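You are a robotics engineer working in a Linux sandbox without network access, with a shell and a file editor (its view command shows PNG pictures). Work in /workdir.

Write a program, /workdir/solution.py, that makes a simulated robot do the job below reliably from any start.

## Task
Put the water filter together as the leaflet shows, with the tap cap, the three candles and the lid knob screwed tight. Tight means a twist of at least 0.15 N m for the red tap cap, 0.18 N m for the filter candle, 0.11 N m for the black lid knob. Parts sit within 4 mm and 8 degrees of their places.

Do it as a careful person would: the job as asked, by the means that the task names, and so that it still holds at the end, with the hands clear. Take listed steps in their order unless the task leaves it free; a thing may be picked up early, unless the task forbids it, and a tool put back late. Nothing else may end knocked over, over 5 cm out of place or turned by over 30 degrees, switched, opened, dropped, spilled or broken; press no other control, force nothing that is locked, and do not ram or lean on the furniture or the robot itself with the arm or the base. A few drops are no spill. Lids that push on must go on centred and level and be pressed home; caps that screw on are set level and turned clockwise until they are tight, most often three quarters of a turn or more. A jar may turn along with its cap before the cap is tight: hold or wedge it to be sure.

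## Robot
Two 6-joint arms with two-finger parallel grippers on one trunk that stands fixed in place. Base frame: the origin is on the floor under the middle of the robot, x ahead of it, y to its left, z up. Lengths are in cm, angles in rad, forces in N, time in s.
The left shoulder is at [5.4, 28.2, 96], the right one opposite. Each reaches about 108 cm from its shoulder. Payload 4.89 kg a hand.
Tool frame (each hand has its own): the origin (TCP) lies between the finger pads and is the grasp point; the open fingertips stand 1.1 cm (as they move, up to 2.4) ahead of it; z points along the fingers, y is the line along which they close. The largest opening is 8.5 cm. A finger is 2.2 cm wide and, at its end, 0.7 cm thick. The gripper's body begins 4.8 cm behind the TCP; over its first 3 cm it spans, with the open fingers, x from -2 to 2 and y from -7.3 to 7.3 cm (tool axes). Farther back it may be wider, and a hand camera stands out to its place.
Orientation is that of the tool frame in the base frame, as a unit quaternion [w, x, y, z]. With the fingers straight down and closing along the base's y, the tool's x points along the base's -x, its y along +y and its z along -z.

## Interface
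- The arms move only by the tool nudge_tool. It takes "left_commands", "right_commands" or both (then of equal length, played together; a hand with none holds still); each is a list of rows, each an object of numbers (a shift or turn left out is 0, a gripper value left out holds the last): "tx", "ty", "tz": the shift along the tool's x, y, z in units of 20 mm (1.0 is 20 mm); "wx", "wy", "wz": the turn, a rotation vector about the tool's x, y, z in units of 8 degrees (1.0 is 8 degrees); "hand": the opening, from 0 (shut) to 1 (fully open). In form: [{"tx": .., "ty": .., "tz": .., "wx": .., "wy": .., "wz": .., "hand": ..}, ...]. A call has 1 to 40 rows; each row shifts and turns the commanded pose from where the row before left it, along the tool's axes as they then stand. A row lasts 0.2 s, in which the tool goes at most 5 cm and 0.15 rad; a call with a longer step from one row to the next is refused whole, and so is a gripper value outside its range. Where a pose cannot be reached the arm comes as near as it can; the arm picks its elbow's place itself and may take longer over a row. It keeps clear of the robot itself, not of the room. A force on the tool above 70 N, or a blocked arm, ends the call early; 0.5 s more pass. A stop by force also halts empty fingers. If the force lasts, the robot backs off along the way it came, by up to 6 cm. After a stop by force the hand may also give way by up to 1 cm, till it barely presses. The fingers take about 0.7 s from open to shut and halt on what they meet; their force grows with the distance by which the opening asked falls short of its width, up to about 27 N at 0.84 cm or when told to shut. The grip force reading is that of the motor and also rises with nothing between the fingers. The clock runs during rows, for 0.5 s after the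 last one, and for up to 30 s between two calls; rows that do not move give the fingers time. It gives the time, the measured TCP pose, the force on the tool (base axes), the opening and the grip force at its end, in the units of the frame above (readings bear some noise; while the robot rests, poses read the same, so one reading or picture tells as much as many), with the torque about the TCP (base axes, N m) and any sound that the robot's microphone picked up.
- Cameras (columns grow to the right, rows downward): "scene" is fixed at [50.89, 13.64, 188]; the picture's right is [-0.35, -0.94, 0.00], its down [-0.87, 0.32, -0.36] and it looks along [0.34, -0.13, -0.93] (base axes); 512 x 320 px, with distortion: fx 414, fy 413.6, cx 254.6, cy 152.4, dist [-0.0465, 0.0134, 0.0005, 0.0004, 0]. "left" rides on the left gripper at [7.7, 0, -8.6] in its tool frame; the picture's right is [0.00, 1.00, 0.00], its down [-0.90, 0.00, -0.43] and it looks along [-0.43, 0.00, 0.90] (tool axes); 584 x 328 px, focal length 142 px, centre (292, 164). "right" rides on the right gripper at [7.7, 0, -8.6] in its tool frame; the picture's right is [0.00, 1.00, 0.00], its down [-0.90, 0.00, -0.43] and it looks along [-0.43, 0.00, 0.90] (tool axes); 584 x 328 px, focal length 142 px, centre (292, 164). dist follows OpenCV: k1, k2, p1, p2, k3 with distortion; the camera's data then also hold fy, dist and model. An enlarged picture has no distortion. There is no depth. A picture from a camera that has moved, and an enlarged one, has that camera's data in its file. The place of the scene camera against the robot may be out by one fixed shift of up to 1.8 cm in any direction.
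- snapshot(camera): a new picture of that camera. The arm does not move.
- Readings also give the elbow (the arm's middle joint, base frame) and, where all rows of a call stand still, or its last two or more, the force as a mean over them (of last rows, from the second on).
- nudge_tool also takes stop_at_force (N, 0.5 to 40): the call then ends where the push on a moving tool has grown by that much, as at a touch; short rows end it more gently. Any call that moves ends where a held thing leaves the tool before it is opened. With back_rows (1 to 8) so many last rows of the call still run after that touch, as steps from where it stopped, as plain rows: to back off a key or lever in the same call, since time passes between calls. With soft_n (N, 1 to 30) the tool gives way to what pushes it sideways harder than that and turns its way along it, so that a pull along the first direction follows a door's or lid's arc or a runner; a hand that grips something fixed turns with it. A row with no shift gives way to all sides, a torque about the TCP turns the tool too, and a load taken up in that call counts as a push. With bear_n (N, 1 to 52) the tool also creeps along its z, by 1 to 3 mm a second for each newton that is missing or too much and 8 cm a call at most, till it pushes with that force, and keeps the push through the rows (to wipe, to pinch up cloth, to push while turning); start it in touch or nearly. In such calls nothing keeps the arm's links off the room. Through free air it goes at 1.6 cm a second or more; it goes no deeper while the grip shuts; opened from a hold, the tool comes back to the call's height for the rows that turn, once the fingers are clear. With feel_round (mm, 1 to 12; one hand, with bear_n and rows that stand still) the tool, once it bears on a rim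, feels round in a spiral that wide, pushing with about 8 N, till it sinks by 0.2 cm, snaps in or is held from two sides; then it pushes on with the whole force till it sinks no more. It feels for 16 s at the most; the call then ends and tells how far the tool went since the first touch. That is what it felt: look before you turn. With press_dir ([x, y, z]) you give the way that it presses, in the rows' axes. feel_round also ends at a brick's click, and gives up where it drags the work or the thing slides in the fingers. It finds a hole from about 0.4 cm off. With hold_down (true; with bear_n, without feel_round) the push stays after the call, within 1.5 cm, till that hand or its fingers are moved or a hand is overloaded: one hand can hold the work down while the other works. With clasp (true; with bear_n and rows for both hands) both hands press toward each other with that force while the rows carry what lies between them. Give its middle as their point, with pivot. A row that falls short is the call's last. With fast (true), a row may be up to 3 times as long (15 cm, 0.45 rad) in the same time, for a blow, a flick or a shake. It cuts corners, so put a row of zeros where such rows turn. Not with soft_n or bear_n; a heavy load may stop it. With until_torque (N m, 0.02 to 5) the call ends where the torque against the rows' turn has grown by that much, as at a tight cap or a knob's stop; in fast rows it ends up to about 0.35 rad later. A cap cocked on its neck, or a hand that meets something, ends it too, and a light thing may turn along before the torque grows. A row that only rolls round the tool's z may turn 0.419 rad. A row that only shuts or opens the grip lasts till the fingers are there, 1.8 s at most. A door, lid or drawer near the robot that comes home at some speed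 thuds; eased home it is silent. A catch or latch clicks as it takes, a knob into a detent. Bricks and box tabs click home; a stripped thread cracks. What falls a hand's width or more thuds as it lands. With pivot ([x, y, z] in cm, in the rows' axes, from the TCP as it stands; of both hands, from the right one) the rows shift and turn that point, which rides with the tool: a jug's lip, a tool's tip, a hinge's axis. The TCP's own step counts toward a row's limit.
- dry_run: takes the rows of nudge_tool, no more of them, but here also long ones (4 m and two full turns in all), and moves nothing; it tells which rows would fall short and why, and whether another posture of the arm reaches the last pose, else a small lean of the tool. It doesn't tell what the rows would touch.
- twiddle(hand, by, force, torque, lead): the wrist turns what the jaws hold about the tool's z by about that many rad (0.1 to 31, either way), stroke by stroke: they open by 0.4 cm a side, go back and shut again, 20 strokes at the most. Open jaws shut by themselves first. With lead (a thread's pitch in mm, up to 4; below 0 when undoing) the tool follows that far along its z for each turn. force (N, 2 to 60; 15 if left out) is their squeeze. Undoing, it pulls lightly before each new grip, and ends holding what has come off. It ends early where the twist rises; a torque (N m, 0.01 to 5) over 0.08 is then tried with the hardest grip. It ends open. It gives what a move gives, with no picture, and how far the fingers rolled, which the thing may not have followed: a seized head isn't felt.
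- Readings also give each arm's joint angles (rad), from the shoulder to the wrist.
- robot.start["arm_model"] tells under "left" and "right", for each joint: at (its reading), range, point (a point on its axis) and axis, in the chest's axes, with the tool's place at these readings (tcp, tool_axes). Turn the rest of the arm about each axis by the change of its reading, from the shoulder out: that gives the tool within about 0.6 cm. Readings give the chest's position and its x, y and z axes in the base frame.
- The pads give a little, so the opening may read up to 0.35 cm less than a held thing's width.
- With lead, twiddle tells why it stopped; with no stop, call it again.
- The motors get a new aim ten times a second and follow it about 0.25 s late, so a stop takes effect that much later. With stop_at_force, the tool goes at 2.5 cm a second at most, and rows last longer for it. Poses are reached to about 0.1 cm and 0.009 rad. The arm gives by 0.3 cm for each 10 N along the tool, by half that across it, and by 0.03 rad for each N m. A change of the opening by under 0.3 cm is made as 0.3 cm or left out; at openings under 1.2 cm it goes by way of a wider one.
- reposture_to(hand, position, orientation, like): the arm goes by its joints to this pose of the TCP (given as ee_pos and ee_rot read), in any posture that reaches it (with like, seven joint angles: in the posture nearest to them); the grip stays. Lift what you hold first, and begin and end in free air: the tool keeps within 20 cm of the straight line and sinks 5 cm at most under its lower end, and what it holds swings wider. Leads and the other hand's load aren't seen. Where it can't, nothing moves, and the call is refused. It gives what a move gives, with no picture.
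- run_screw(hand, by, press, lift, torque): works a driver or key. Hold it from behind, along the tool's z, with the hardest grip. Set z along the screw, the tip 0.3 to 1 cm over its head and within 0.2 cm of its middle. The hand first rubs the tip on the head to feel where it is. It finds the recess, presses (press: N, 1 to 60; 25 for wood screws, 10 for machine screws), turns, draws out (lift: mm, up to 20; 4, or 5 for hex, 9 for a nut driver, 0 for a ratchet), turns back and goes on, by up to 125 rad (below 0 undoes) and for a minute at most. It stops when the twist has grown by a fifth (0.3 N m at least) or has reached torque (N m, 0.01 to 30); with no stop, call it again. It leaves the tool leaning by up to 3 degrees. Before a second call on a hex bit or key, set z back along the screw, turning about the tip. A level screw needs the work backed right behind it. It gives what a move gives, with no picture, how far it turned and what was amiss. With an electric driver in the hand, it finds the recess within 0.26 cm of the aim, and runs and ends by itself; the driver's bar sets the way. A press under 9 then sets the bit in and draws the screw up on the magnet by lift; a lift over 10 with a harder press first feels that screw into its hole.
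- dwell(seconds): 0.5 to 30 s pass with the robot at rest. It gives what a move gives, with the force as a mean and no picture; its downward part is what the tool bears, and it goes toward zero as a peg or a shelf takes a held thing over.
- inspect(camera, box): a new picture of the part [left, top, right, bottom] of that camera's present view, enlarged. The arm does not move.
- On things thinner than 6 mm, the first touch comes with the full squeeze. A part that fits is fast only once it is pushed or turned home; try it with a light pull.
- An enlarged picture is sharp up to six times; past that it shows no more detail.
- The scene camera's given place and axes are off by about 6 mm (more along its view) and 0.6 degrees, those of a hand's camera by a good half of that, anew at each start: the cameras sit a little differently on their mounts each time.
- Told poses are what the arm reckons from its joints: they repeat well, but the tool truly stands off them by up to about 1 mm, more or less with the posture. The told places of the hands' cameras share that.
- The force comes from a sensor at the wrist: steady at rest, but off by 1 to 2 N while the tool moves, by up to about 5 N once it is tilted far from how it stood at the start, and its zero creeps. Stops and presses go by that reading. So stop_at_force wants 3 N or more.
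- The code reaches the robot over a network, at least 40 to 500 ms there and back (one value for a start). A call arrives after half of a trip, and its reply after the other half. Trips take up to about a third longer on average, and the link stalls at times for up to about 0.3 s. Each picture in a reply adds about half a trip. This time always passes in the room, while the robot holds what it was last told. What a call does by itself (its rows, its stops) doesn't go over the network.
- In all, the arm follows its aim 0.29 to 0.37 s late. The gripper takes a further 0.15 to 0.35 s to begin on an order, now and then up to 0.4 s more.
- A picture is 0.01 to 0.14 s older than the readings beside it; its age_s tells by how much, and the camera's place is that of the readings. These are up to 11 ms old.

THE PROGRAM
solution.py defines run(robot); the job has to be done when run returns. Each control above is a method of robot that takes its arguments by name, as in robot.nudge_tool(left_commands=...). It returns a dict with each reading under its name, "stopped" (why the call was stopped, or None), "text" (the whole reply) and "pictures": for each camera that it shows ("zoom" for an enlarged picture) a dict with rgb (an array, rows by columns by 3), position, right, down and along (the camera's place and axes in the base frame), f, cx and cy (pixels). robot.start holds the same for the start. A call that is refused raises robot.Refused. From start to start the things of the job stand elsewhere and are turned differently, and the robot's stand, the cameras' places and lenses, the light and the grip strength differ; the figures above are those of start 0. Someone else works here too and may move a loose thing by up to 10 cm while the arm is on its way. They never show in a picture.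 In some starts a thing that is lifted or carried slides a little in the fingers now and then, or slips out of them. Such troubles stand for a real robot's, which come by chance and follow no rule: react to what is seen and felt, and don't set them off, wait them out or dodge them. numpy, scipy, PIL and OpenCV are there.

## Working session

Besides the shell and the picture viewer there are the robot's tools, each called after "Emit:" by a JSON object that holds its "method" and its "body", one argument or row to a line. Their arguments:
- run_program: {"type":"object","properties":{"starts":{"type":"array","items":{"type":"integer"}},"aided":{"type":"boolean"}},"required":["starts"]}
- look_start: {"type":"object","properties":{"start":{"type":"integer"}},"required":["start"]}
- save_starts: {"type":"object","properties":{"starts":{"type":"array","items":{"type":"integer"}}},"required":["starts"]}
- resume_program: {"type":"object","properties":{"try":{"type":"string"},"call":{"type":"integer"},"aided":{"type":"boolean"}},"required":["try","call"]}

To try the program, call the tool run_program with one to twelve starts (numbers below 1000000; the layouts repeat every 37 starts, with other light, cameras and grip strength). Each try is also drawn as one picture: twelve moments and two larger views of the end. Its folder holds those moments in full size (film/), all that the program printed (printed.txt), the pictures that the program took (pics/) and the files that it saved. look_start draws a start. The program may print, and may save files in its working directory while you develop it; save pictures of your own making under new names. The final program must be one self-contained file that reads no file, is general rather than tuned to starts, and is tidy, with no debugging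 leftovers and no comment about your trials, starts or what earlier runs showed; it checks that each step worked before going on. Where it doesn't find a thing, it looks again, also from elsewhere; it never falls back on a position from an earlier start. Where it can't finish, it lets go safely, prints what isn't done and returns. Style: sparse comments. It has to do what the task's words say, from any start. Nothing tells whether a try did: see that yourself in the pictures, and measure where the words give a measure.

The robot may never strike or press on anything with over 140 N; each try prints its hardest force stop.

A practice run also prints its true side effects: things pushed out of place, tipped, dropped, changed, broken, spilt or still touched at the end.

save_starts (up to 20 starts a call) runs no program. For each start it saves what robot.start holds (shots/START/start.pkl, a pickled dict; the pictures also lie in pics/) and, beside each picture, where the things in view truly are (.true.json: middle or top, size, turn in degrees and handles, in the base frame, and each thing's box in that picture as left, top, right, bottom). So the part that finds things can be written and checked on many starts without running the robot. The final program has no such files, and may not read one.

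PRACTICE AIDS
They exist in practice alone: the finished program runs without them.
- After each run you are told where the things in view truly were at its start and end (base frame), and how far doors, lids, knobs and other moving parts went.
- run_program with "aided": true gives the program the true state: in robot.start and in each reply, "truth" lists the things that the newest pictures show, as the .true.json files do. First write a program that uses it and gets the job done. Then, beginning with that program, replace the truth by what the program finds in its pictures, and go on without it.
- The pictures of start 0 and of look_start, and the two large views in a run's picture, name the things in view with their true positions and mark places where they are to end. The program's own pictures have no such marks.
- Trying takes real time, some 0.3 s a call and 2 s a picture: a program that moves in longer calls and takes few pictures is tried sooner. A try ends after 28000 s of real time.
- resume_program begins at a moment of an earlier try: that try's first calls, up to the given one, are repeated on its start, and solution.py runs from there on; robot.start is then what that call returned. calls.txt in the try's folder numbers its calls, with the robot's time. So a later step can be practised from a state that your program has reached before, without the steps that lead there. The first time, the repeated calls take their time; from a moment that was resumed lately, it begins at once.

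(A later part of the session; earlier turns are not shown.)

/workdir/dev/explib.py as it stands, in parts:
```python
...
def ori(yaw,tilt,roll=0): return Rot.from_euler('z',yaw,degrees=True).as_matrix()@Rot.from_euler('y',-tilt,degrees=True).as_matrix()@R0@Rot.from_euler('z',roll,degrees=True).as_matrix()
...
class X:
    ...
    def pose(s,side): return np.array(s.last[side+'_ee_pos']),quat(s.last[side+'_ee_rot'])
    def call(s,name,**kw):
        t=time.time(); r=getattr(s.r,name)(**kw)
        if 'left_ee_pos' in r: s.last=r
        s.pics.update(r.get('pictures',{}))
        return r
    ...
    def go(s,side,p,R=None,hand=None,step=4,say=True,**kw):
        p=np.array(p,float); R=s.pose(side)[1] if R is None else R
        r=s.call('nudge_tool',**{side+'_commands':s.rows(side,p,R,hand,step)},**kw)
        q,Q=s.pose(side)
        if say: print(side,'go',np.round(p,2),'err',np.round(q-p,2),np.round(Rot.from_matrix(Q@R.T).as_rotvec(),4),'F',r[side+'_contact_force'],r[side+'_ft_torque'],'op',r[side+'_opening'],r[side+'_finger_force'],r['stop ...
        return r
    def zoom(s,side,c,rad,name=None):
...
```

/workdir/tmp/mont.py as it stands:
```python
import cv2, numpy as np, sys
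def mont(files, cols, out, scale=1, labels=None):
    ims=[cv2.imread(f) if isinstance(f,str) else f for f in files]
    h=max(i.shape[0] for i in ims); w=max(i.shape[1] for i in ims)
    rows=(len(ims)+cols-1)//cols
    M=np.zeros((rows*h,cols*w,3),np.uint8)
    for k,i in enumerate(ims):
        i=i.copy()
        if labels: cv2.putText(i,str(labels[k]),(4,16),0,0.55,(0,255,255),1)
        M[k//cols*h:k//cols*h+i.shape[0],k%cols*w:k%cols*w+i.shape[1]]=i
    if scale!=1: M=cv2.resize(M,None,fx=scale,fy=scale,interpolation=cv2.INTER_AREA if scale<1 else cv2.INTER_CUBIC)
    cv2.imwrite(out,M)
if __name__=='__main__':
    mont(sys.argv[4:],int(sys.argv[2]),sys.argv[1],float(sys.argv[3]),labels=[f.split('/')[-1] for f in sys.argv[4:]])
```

View /workdir/tmp/m1.png

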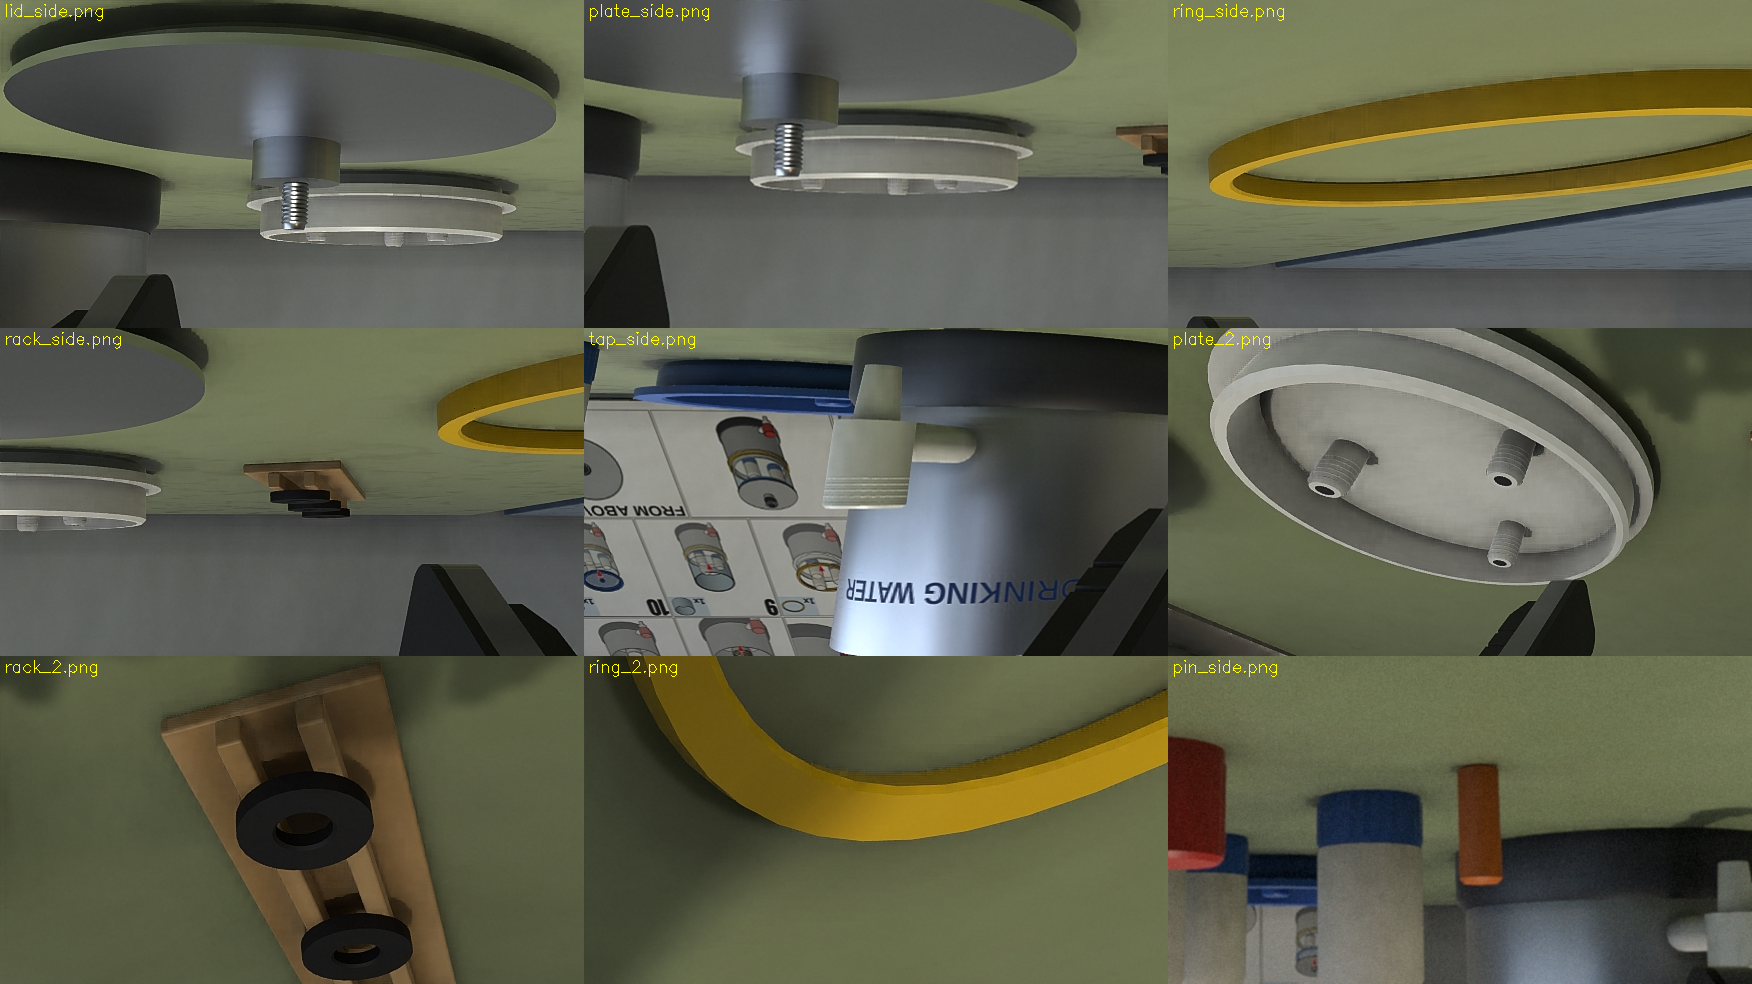

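View /workdir/tmp/m2.png

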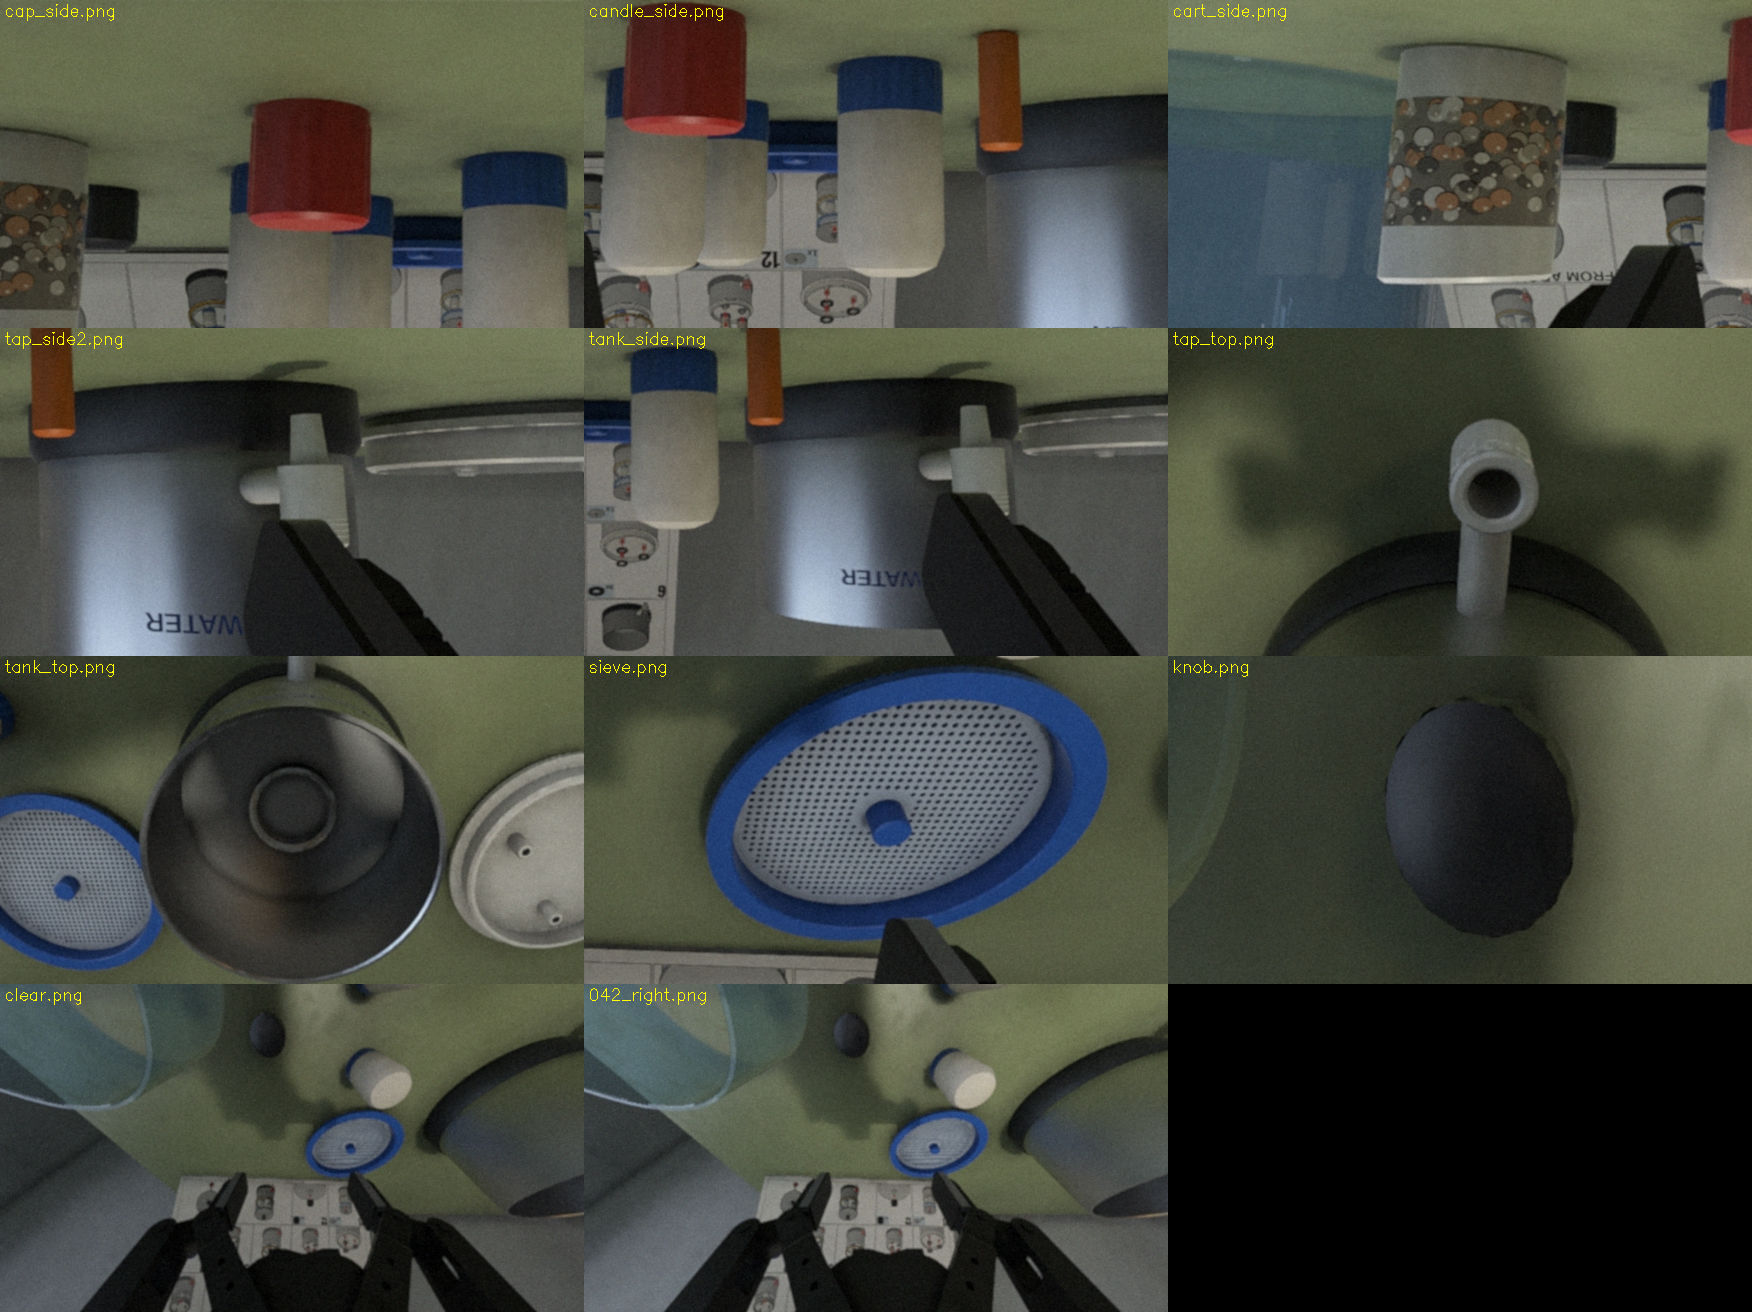

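```bash
cd /workdir; cat > dev/rect.py <<'E'
import pickle, numpy as np, cv2, sys
sys.path.insert(0,'tmp')
from mont import mont
def proj(p,P):
    d=P-p['position']; z=d@p['along']; return p['cx']+p['f']*(d@p['right'])/z, p['cy']+p['f']*(d@p['down'])/z
def rect(f,c,r0,r1,z0,z1,s):
    p=pickle.load(open(f,'rb')); c=np.array([*c,0.]); h=c-p['position']; h[2]=0; h/=np.linalg.norm(h); t=np.cross(h,[0,0,1])
    r,z=np.meshgrid(np.arange(r0,r1,1/s),np.arange(z1,z0,-1/s))
    u,v=proj(p,c+r[...,None]*t+(74+z)[...,None]*[0,0,1])
    im=cv2.remap(np.ascontiguousarray(p['rgb'][...,::-1]),u.astype('f4'),v.astype('f4'),cv2.INTER_CUBIC)
    im=(255*(im/255.)**.7).astype('u1'); o=im.copy()
    for a in range(int(np.ceil(r0)),int(r1)+1): cv2.line(o,(int((a-r0)*s),0),(int((a-r0)*s),9999),(255,0,255),1); cv2.putText(im,str(a),(int((a-r0)*s)+2,12),0,.4,(0,255,255)); cv2.putText(o,str(a),(int((a-r0)*s)+2,12),0,.4,(0,255,255))
    for a in range(int(np.ceil(z0)),int(z1)+1): cv2.line(o,(0,int((z1-a)*s)),(9999,int((z1-a)*s)),(255,0,255),1); cv2.putText(im,str(a),(2,int((z1-a)*s)-2),0,.4,(0,255,255)); cv2.putText(o,str(a),(2,int((z1-a)*s)-2),0,.4,(0,255,255))
    return cv2.addWeighted(im,.7,o,.3,0)
if __name__=='__main__':
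    d='runs/004_start0/'
    mont([rect(d+'lid_side.pkl',(70,17.1),-2.5,8.5,-1,5,60),rect(d+'plate_side.pkl',(93.1,17.5),-2.5,8.5,-1,5,60),rect(d+'ring_side.pkl',(73.3,41.2),-2.5,8.5,-1,5,60),rect(d+'tap_side.pkl',(76.1,-1.8),-5.5,5.5,1.5,7.5,60),rect(d+'tap_side.pkl',(95.6,-20.2),-2.5,8.5,-1,5,60),rect(d+'rack_side.pkl',(93.5,33.1),-5.5,5.5,-1,5,60)],2,'tmp/m1.png')
E
python3 dev/rect.py
```

```text
(no output)
```

View /workdir/tmp/m1.png

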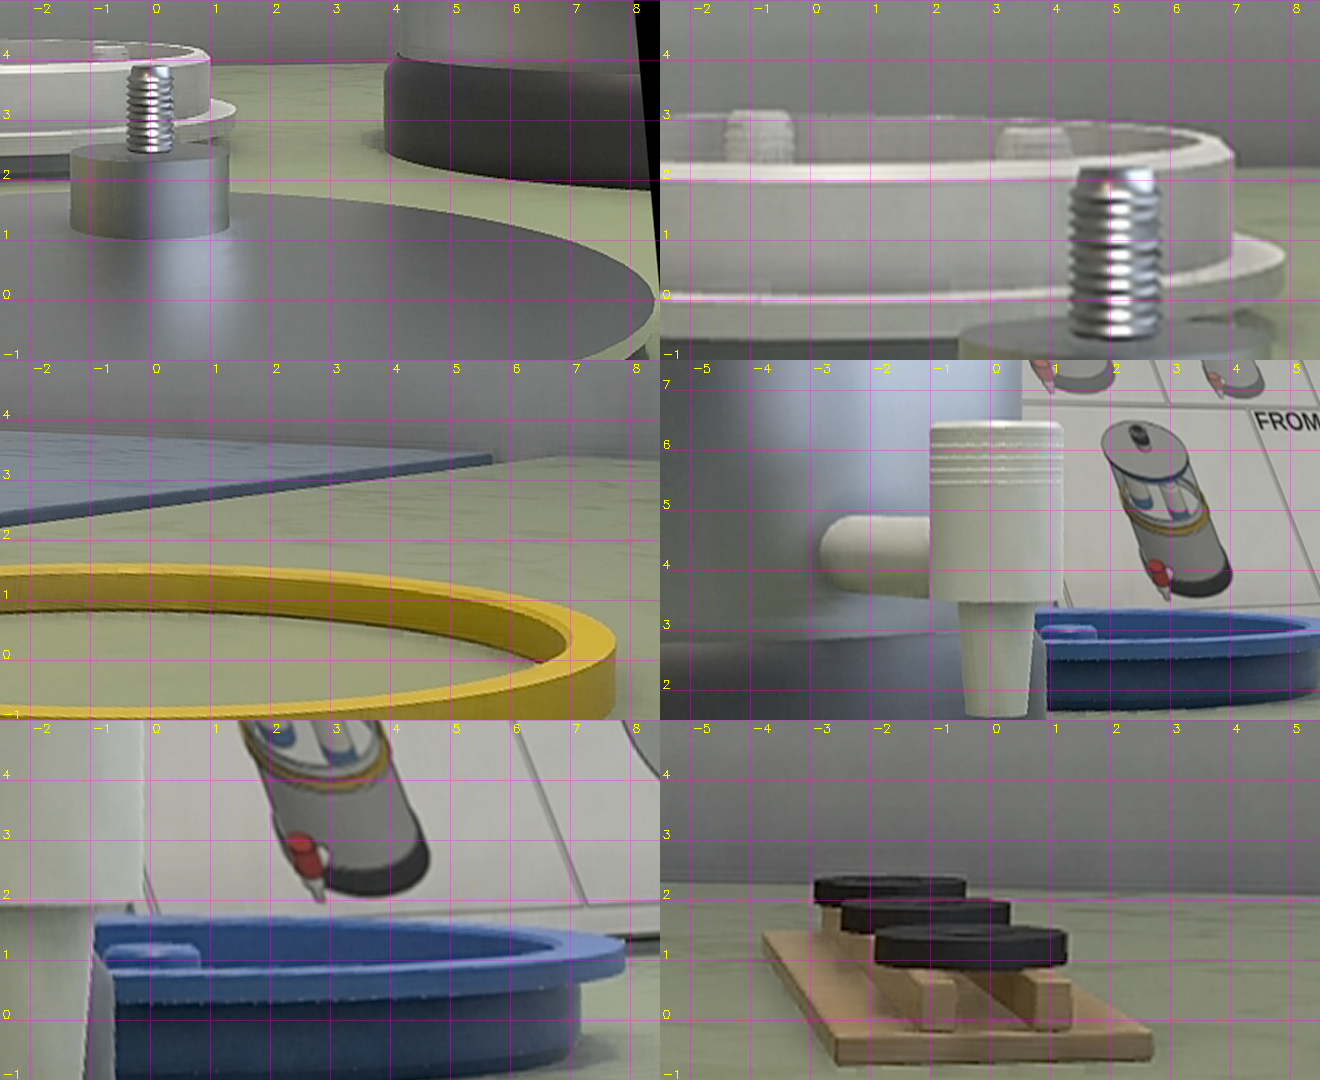

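```bash
cd /workdir; python3 -c "
import sys,cv2; sys.path.insert(0,'tmp')
from mont import mont
ims=[cv2.imread(f'shots/{i}/pics/000_{c}.png')[70:270,140:440] for i in range(15) for c in ('left','right')]
mont(ims,6,'tmp/m1.png',labels=[f'{i}{c}' for i in range(15) for c in 'lr'])
"
cat > dev/e2.py <<'E'
def run(robot):
    x=X(robot)
    x.go('right',[80,-25,95],ori(10,20))
    def step(**k):
        r=x.call('nudge_tool',right_commands=[k]); return r
    p0,R=x.pose('right')
    for ax,n in (('tx',0),('ty',1),('tz',2)):
        out=[]
        for d in [.015]*8+[-.015]*8:
            r=step(**{ax:d}); out.append(np.round(R.T@(np.array(r['right_ee_pos'])-p0),2))
        print(ax); print(np.array(out).T)
    out=[]
    for k in range(6):
        r=step(tz=0.); out.append(np.round(R.T@(np.array(r['right_ee_pos'])-p0),2)); print(r['right_contact_force'],r['right_ft_torque'])
    print(np.array(out).T)
    for ax in ('tx','ty','tz'):
      out=[]
      for k in range(2):
        for sg in (1,-1):
            x.call('nudge_tool',right_commands=[{ax:sg*1.},{ax:-sg*1.}]); out.append(np.round(R.T@(x.pose('right')[0]-p0),2))
            x.call('dwell',seconds=1); out.append(np.round(R.T@(x.pose('right')[0]-p0),2))
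      print('return',ax); print(np.array(out).T)
    for k in range(4):
        r=x.call('dwell',seconds=1);print(r['right_contact_force'],r['right_ft_torque'])
    print(r['text'])
    for h in (0.,.15,.4,.6,1.):
        r=x.call('nudge_tool',right_commands=[{'hand':h}]); print(h,r['right_opening'],r['right_finger_force'],r['clock'])
        p,R=x.pose('right'); x.zoom('right',p,5,'hand%d'%(h*100))
    r=robot.dry_run(right_commands=[{'tz':-1.},{'tx':-20.}]); print(r)
E
cat dev/explib.py dev/e2.py > solution.py
```

```text
(no output)
```

View /workdir/tmp/m1.png

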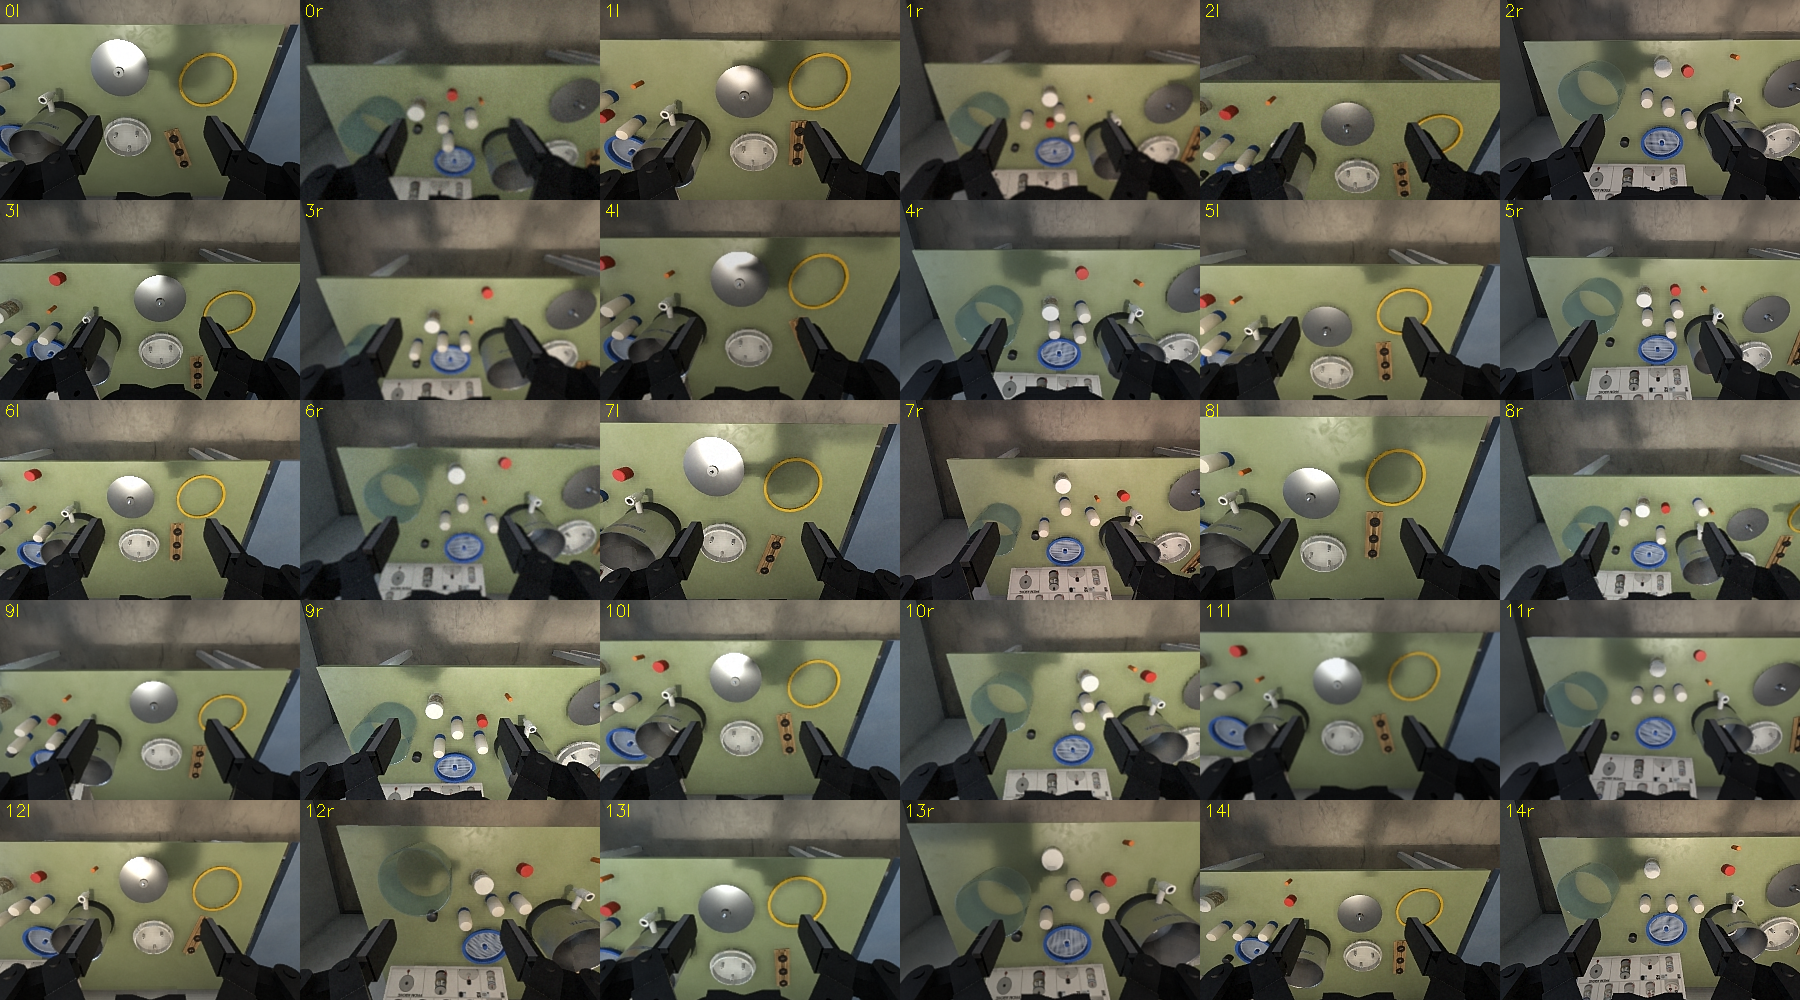

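Emit:
{"method": "run_program", "body": {
  "starts": [2]
}}

```text
start 2: the program ran to its end; ended at 126 s after 94 calls; force stops 0; side effects: none; picture: runs/005_start2/film.png
truly, at the start (base frame, cm): steel lower tank middle [83.3, -3.4, 80.2], turned -90.0 degrees; orange valve pin middle [62.9, -4.2, 75.7], turned -56.0 degrees; mineral cartridge middle [64.8, -24.1, 77.4], turned -66.0 degrees; candle plate middle [93.7, 18.5, 75.6], turned -100.0 degrees; black washer middle [103.7, 36.8, 75.5], turned -76.0 degrees; black washer middle [97.3, 35.3, 75.5], turned -76.0 degrees; black washer middle [91.0, 33.8, 75.5], turned -76.0 degrees; yellow sealing ring middle [75.9, 41.9, 74.4], turned -109.0 degrees; clear upper tank middle [71.4, -42.5, 79.0], turned -102.0 degrees; blue sieve middle [94.6, -23.4, 74.9], turned -91.0 degrees; steel lid middle [71.9, 15.4, 76.1], turned -92.0 degrees; red tap cap middle [66.8, -16.8, 75.5], turned -78.0 degrees; filter candle middle [81.9, -15.3, 77.6], turned -80.0 degrees; filter candle middle [77.4, -22.1, 77.6], turned -119.0 degrees; filter candle middle [74.5, -28.4, 77.6], turned -105.0 degrees; black lid knob middle [94.0, -37.2, 75.2], turned -61.0 degrees
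truly, at the end (base frame, cm): steel lower tank middle [83.3, -3.4, 80.2], turned -90.0 degrees; orange valve pin middle [62.9, -4.2, 75.7], turned -56.0 degrees; mineral cartridge middle [64.8, -24.1, 77.4], turned -66.0 degrees; candle plate middle [93.7, 18.5, 75.6], turned -100.0 degrees; black washer middle [103.7, 36.8, 75.5], turned -76.0 degrees; black washer middle [97.3, 35.3, 75.5], turned -76.0 degrees; black washer middle [91.0, 33.8, 75.5], turned -76.0 degrees; yellow sealing ring middle [75.9, 41.9, 74.4], turned -109.0 degrees; clear upper tank middle [71.4, -42.5, 79.0], turned -102.0 degrees; blue sieve middle [94.6, -23.4, 74.9], turned -91.0 degrees; steel lid middle [71.9, 15.4, 76.1], turned -92.0 degrees; red tap cap middle [66.8, -16.8, 75.5], turned -78.0 degrees; filter candle middle [81.9, -15.3, 77.6], turned -80.0 degrees; filter candle middle [77.4, -22.1, 77.6], turned -119.0 degrees; filter candle middle [74.5, -28.4, 77.6], turned -105.0 degrees; black lid knob middle [94.0, -37.2, 75.2], turned -61.0 degrees
03  0.    0.    0.    0.   -0.04 -0.04
  -0.04 -0.04 -0.06 -0.06]
 [ 0.01  0.01  0.01  0.01  0.01  0.01  0.    0.    0.    0.   -0.   -0.
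  -0.   -0.    0.    0.  ]
 [-0.01 -0.01  0.06  0.06  0.06  0.06  0.16  0.16  0.16  0.16  0.06  0.06
   0.06  0.06 -0.04 -0.04]]
[0.2, 0.4, -0.6] [0.0, 0.01, -0.03]
[0.5, 0.5, -0.7] [0.01, 0.04, -0.03]
[0.3, 0.3, -0.5] [0.02, 0.02, -0.02]
[0.4, 0.2, -0.6] [0.04, 0.04, -0.02]
[0.6, 0.4, -0.8] [0.01, 0.05, -0.03]
[0.5, 0.3, -0.6] [0.03, 0.05, -0.03]
[[-0.06 -0.06 -0.06 -0.06 -0.06 -0.06]
 [ 0.    0.    0.    0.    0.    0.  ]
 [-0.04 -0.04 -0.04 -0.04 -0.04 -0.04]]
return tx
[[-0.02 -0.01 -0.03 -0.02 -0.01 -0.01 -0.02 -0.03]
 [ 0.01  0.01 -0.03 -0.03 -0.01 -0.01 -0.01 -0.01]
 [-0.02 -0.03 -0.   -0.02  0.   -0.02 -0.04 -0.05]]
return ty
[[-0.02 -0.01 -0.01 -0.01 -0.04 -0.04 -0.02 -0.02]
 [ 0.05 -0.01 -0.    0.01  0.02 -0.01  0.01 -0.01]
 [-0.06 -0.05 -0.02 -0.02 -0.05 -0.03 -0.   -0.  ]]
return tz
[[-0.06 -0.08 -0.05 -0.04 -0.06 -0.07 -0.02 -0.01]
 [-0.06 -0.01  0.03  0.01 -0.07 -0.06 -0.03 -0.03]
 [ 0.02 -0.01 -0.09 -0.05 -0.04 -0.06 -0.04 -0.04]]
[0.8, 0.2, -0.2] [0.03, 0.1, 0.0]
[0.6, 0.3, -0.4] [0.01, 0.07, -0.01]
[0.7, 0.0, -0.2] [0.05, 0.09, 0.0]
[0.9, 0.2, -0.2] [0.03, 0.12, -0.01]
clock: 114.0
left_ee_pos: [53.38, 17.05, 99.69]
left_ee_rot: [0.0, 0.0, 1.0, 0.0]
left_contact_force: [0.0, 0.4, -0.7]
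left_mean force: [0.06, 0.41, -0.59]
left_ft_torque: [-0.05, 0.04, -0.02]
left_opening: 8.51
left_finger_force: 0.1
left_joint angles: [0.232, 0.126, 0.0, 1.819, 1.944, 1.571, 0.23]
left_elbow: [11.01, 40.11, 138.18]
right_ee_pos: [79.99, -24.96, 94.97]
right_ee_rot: [0.172, -0.087, 0.981, 0.015]
right_contact_force: [0.9, 0.2, -0.2]
right_mean force: [0.74, 0.16, -0.25]
right_ft_torque: [0.03, 0.12, -0.01]
right_opening: 8.51
right_finger_force: 0.0
right_joint angles: [0.033, 0.546, 0.0, 1.499, 2.391, 1.522, -0.134]
right_elbow: [28.09, -40.62, 132.31]
chest position: [-0.01, -0.01, 95.99]
chest axes: [[1.0, 0.0, 0.0], [0.0, 1.0, 0.0], [0.0, 0.0, 1.0]]
0.0 0.0 22.1 116.0
0.15 1.27 0.0 118.3
0.4 3.4 0.1 120.6
0.6 5.07 0.0 122.8
1.0 8.47 0.1 125.2
{'stopped': None, 'text': 'right hand would fall short: row 2 (row 2: joint 3 at its end (1 is at the shoulder); short by 18.2 cm and 0.0 rad; no clear posture reaches the last pose from here)', 'right hand would fall short': 'row 2 (row 2: joint 3 at its end (1 is at the shoulder); short by 18.2 cm and 0.0 rad; no clear posture reaches the last pose from here)', 'pictures': {}}
```

```bash
cd /workdir; d=$(ls -d runs/* | tail -1); cat $d/printed.txt | grep -v -e '^left_' -e chest
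```

```text
right go [ 80. -25.  95.] err [-0.01  0.08 -0.07] [-0.001   0.0038  0.0023] F [0.6, -0.5, -0.8] [0.13, 0.05, 0.02] op 8.51 0.0 None t 2.1
tx
[[ 0.01  0.01  0.01  0.01  0.14  0.15  0.15  0.26  0.17  0.16  0.13  0.13
   0.05  0.05  0.02 -0.07]
 [ 0.01  0.01  0.01  0.01 -0.06 -0.06 -0.06 -0.04 -0.06 -0.06 -0.06 -0.05
  -0.09 -0.08  0.04 -0.01]
 [-0.03 -0.03 -0.03 -0.03 -0.08 -0.09 -0.09 -0.03  0.02  0.02 -0.09 -0.1
  -0.05 -0.06 -0.05 -0.03]]
ty
[[-0.07 -0.07 -0.01 -0.   -0.   -0.   -0.04 -0.04 -0.04 -0.04 -0.02 -0.01
  -0.01 -0.08 -0.07 -0.07]
 [-0.   -0.    0.1   0.1   0.1   0.1   0.23  0.23  0.23  0.23  0.09  0.1
   0.1   0.01  0.01  0.01]
 [-0.03 -0.03 -0.05 -0.04 -0.04 -0.04 -0.04 -0.05 -0.04 -0.04 -0.06 -0.05
  -0.05 -0.   -0.02 -0.02]]
tz
[[-0.07 -0.07 -0.03 -0.03 -0.03 -0.03  0.    0.    0.    0.   -0.04 -0.04
  -0.04 -0.04 -0.06 -0.06]
 [ 0.01  0.01  0.01  0.01  0.01  0.01  0.    0.    0.    0.   -0.   -0.
  -0.   -0.    0.    0.  ]
 [-0.01 -0.01  0.06  0.06  0.06  0.06  0.16  0.16  0.16  0.16  0.06  0.06
   0.06  0.06 -0.04 -0.04]]
[0.2, 0.4, -0.6] [0.0, 0.01, -0.03]
[0.5, 0.5, -0.7] [0.01, 0.04, -0.03]
[0.3, 0.3, -0.5] [0.02, 0.02, -0.02]
[0.4, 0.2, -0.6] [0.04, 0.04, -0.02]
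[0.6, 0.4, -0.8] [0.01, 0.05, -0.03]
[0.5, 0.3, -0.6] [0.03, 0.05, -0.03]
[[-0.06 -0.06 -0.06 -0.06 -0.06 -0.06]
 [ 0.    0.    0.    0.    0.    0.  ]
 [-0.04 -0.04 -0.04 -0.04 -0.04 -0.04]]
return tx
[[-0.02 -0.01 -0.03 -0.02 -0.01 -0.01 -0.02 -0.03]
 [ 0.01  0.01 -0.03 -0.03 -0.01 -0.01 -0.01 -0.01]
 [-0.02 -0.03 -0.   -0.02  0.   -0.02 -0.04 -0.05]]
return ty
[[-0.02 -0.01 -0.01 -0.01 -0.04 -0.04 -0.02 -0.02]
 [ 0.05 -0.01 -0.    0.01  0.02 -0.01  0.01 -0.01]
 [-0.06 -0.05 -0.02 -0.02 -0.05 -0.03 -0.   -0.  ]]
return tz
[[-0.06 -0.08 -0.05 -0.04 -0.06 -0.07 -0.02 -0.01]
 [-0.06 -0.01  0.03  0.01 -0.07 -0.06 -0.03 -0.03]
 [ 0.02 -0.01 -0.09 -0.05 -0.04 -0.06 -0.04 -0.04]]
[0.8, 0.2, -0.2] [0.03, 0.1, 0.0]
[0.6, 0.3, -0.4] [0.01, 0.07, -0.01]
[0.7, 0.0, -0.2] [0.05, 0.09, 0.0]
[0.9, 0.2, -0.2] [0.03, 0.12, -0.01]
clock: 114.0
right_ee_pos: [79.99, -24.96, 94.97]
right_ee_rot: [0.172, -0.087, 0.981, 0.015]
right_contact_force: [0.9, 0.2, -0.2]
right_mean force: [0.74, 0.16, -0.25]
right_ft_torque: [0.03, 0.12, -0.01]
right_opening: 8.51
right_finger_force: 0.0
right_joint angles: [0.033, 0.546, 0.0, 1.499, 2.391, 1.522, -0.134]
right_elbow: [28.09, -40.62, 132.31]
0.0 0.0 22.1 116.0
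0.15 1.27 0.0 118.3
0.4 3.4 0.1 120.6
0.6 5.07 0.0 122.8
1.0 8.47 0.1 125.2
{'stopped': None, 'text': 'right hand would fall short: row 2 (row 2: joint 3 at its end (1 is at the shoulder); short by 18.2 cm and 0.0 rad; no clear posture reaches the last pose from here)', 'right hand would fall short': 'row 2 (row 2: joint 3 at its end (1 is at the shoulder); short by 18.2 cm and 0.0 rad; no clear posture reaches the last pose from here)', 'pictures': {}}
```

```bash
cd /workdir; cat > dev/e3.py <<'E'
def run(robot):
    x=X(robot)
    T={}
    for t in robot.start['truth']['things'] if isinstance(robot.start['truth'],dict) else robot.start['truth']:
        T.setdefault(t['name'].split()[-1] if 'tank' not in t['name'] else t['name'].split()[0],[]).append(t)
    print({k:len(v) for k,v in T.items()})
    def C(n,i=0): return np.array(T[n][i]['centre'])
    a=np.radians(T['steel'][0]['yaw']+90); u=np.array([np.cos(a),np.sin(a),0])
    tank=C('steel')+2.5*u; tap=tank-11.9*u; tap[2]=80
    n=[0]
    def views(side,things,poses):
        for p,yaw,tilt in poses:
            x.go(side,p,ori(yaw,tilt),say=False)
            for name,c,rad in things:
                pos=x.pose(side)[0]+x.pose(side)[1]@[7.7,0,-8.6]
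                d=x.pose(side)[1].T@(c-pos); z=d@[-.4293,0,.9031]
                if z<3 or abs(d[1]/z)>1.7 or not -1<(d@[-.9031,0,-.4293])/z<.35 or np.linalg.norm(d)>rad*9+5: continue
                n[0]+=1; x.zoom(side,c,rad,'%s_%s_%02d'%(name,side[0],n[0]))
    L=[('lid',C('lid'),8),('lidboss',C('lid')+[0,0,.8],2.5),('plate',C('plate'),8),('ring',C('ring'),8),('tap',tap,2.5),('tank',tank,10)]+[('washer%d'%i,C('washer',i),2.5) for i in range(3)]
    views('left',L,[([60,18,84],0,45),([70,18,90],0,0),([72,30,90],-60,10),([78,40,90],0,0),([88,32,85],0,25),([92,18,88],0,20),([92,30,88],-50,20),([78,3,92],-30,10),([88,0,98],-10,20)])
    x.go('left',[60,30,105],ori(0,0),say=False)
    Rr=[('pin',C('pin'),2.5),('cap',C('cap'),2.5),('cart',C('cartridge'),4.5),('knob',C('knob'),2.5),('sieve',C('sieve'),8),('clear',C('clear'),10),('tap',tap,2.5),('tank',tank,10),('seat',tank+[0,0,-3],4)]+[('candle%d'%i,C('candle',i),4.5) for i in range(3)]
    views('right',Rr,[([58,-14,83],0,45),([68,-12,88],0,0),([70,-26,89],50,10),([74,-3,91],20,0),([88,-3,97],10,20),([88,-20,89],0,20),([88,-34,90],0,20),([76,-44,97],0,0),([62,-44,92],0,35)])
E
cat dev/explib.py dev/e3.py > solution.py; python3 -c "
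import json
for t in json.load(open('shots/14/pics/000_scene.true.json'))['things']: print(t['name'],t['centre'],t['yaw'])"
```

```text
steel lower tank [86.5, -1.7, 80.2] -89.0
orange valve pin [61.6, -4.4, 75.7] -79.0
mineral cartridge [66.9, -28.6, 77.4] -96.0
candle plate [94.0, 19.2, 75.6] -100.0
black washer [102.8, 35.3, 75.5] -85.0
black washer [96.3, 34.7, 75.5] -85.0
black washer [89.9, 34.1, 75.5] -85.0
yellow sealing ring [72.5, 38.1, 74.4] -76.0
clear upper tank [73.3, -47.0, 79.0] -120.0
blue sieve [91.5, -23.3, 74.9] -86.0
steel lid [74.3, 17.7, 76.1] -87.0
red tap cap [68.2, -5.1, 75.5] -109.0
filter candle [79.0, -14.2, 77.6] -122.0
filter candle [78.8, -22.4, 77.6] -118.0
filter candle [78.8, -31.0, 77.6] -85.0
black lid knob [95.6, -36.5, 75.2] -96.0
```

Emit:
{"method": "run_program", "body": {
  "starts": [14],
  "aided": true
}}

```text
start 14: the program ran to its end; ended at 108 s after 108 calls; force stops 0; side effects: none; picture: runs/006_start14/film.png
truly, at the start (base frame, cm): steel lower tank middle [86.5, -1.7, 80.2], turned -89.0 degrees; orange valve pin middle [61.6, -4.4, 75.7], turned -79.0 degrees; mineral cartridge middle [66.9, -28.6, 77.4], turned -96.0 degrees; candle plate middle [94.0, 19.2, 75.6], turned -100.0 degrees; black washer middle [102.8, 35.3, 75.5], turned -85.0 degrees; black washer middle [96.3, 34.7, 75.5], turned -85.0 degrees; black washer middle [89.9, 34.1, 75.5], turned -85.0 degrees; yellow sealing ring middle [72.5, 38.1, 74.4], turned -76.0 degrees; clear upper tank middle [73.3, -47.0, 79.0], turned -120.0 degrees; blue sieve middle [91.5, -23.3, 74.9], turned -86.0 degrees; steel lid middle [74.3, 17.7, 76.1], turned -87.0 degrees; red tap cap middle [68.2, -5.1, 75.5], turned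 -109.0 degrees; filter candle middle [79.0, -14.2, 77.6], turned -122.0 degrees; filter candle middle [78.8, -22.4, 77.6], turned -118.0 degrees; filter candle middle [78.8, -31.0, 77.6], turned -85.0 degrees; black lid knob middle [95.6, -36.5, 75.2], turned -96.0 degrees
truly, at the end (base frame, cm): steel lower tank middle [86.5, -1.7, 80.2], turned -89.0 degrees; orange valve pin middle [61.6, -4.4, 75.7], turned -79.0 degrees; mineral cartridge middle [66.9, -28.6, 77.4], turned -96.0 degrees; candle plate middle [94.0, 19.2, 75.6], turned -100.0 degrees; black washer middle [102.8, 35.3, 75.5], turned -85.0 degrees; black washer middle [96.3, 34.7, 75.5], turned -85.0 degrees; black washer middle [89.9, 34.1, 75.5], turned -85.0 degrees; yellow sealing ring middle [72.5, 38.1, 74.4], turned -76.0 degrees; clear upper tank middle [73.3, -47.0, 79.0], turned -120.0 degrees; blue sieve middle [91.5, -23.3, 74.9], turned -86.0 degrees; steel lid middle [74.3, 17.7, 76.1], turned -87.0 degrees; red tap cap middle [68.2, -5.1, 75.5], turned -109.0 degrees; filter candle middle [79.0, -14.2, 77.6], turned -122.0 degrees; filter candle middle [78.8, -22.4, 77.6], turned -118.0 degrees; filter candle middle [78.8, -31.0, 77.6], turned -85.0 degrees; black lid knob middle [95.6, -36.5, 75.2], turned -96.0 degrees
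{'steel': 1, 'pin': 1, 'cartridge': 1, 'plate': 1, 'washer': 3, 'ring': 1, 'clear': 1, 'sieve': 1, 'lid': 1, 'cap': 1, 'candle': 3, 'knob': 1}
```

```bash
cd /workdir; d=$(ls -d runs/* | tail -1); cat $d/printed.txt | tail -20; ls $d/*.pkl | xargs -n1 basename | tr '\n' ' '
```

```text
{'steel': 1, 'pin': 1, 'cartridge': 1, 'plate': 1, 'washer': 3, 'ring': 1, 'clear': 1, 'sieve': 1, 'lid': 1, 'cap': 1, 'candle': 3, 'knob': 1}
candle0_r_38.pkl candle0_r_45.pkl candle0_r_50.pkl candle0_r_58.pkl candle0_r_67.pkl candle0_r_73.pkl candle0_r_80.pkl candle0_r_87.pkl candle1_r_39.pkl candle1_r_46.pkl candle1_r_51.pkl candle1_r_59.pkl candle1_r_68.pkl candle1_r_74.pkl candle1_r_81.pkl candle1_r_88.pkl candle2_r_40.pkl candle2_r_47.pkl candle2_r_52.pkl candle2_r_60.pkl candle2_r_69.pkl candle2_r_75.pkl candle2_r_82.pkl candle2_r_89.pkl cap_r_33.pkl cap_r_42.pkl cap_r_54.pkl cart_r_34.pkl cart_r_43.pkl cart_r_48.pkl cart_r_55.pkl cart_r_76.pkl cart_r_83.pkl clear_r_36.pkl clear_r_44.pkl clear_r_78.pkl clear_r_85.pkl knob_r_70.pkl lid_l_01.pkl lid_l_06.pkl lid_l_09.pkl lid_l_12.pkl lid_l_20.pkl lid_l_25.pkl lidboss_l_02.pkl lidboss_l_07.pkl lidboss_l_26.pkl pin_r_32.pkl pin_r_41.pkl pin_r_53.pkl plate_l_03.pkl plate_l_10.pkl plate_l_14.pkl plate_l_17.pkl plate_l_21.pkl plate_l_27.pkl plate_l_30.pkl ring_l_04.pkl ring_l_08.pkl ring_l_11.pkl ring_l_13.pkl seat_r_63.pkl seat_r_66.pkl seat_r_72.pkl sieve_r_35.pkl sieve_r_49.pkl sieve_r_56.pkl sieve_r_61.pkl sieve_r_64.pkl sieve_r_71.pkl sieve_r_77.pkl sieve_r_84.pkl tank_l_05.pkl tank_l_18.pkl tank_l_29.pkl tank_l_31.pkl tank_r_37.pkl tank_r_62.pkl tank_r_65.pkl tank_r_79.pkl tank_r_86.pkl tap_l_28.pkl tap_r_57.pkl washer0_l_22.pkl washer1_l_15.pkl washer1_l_23.pkl washer2_l_16.pkl washer2_l_19.pkl washer2_l_24.pkl 
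```

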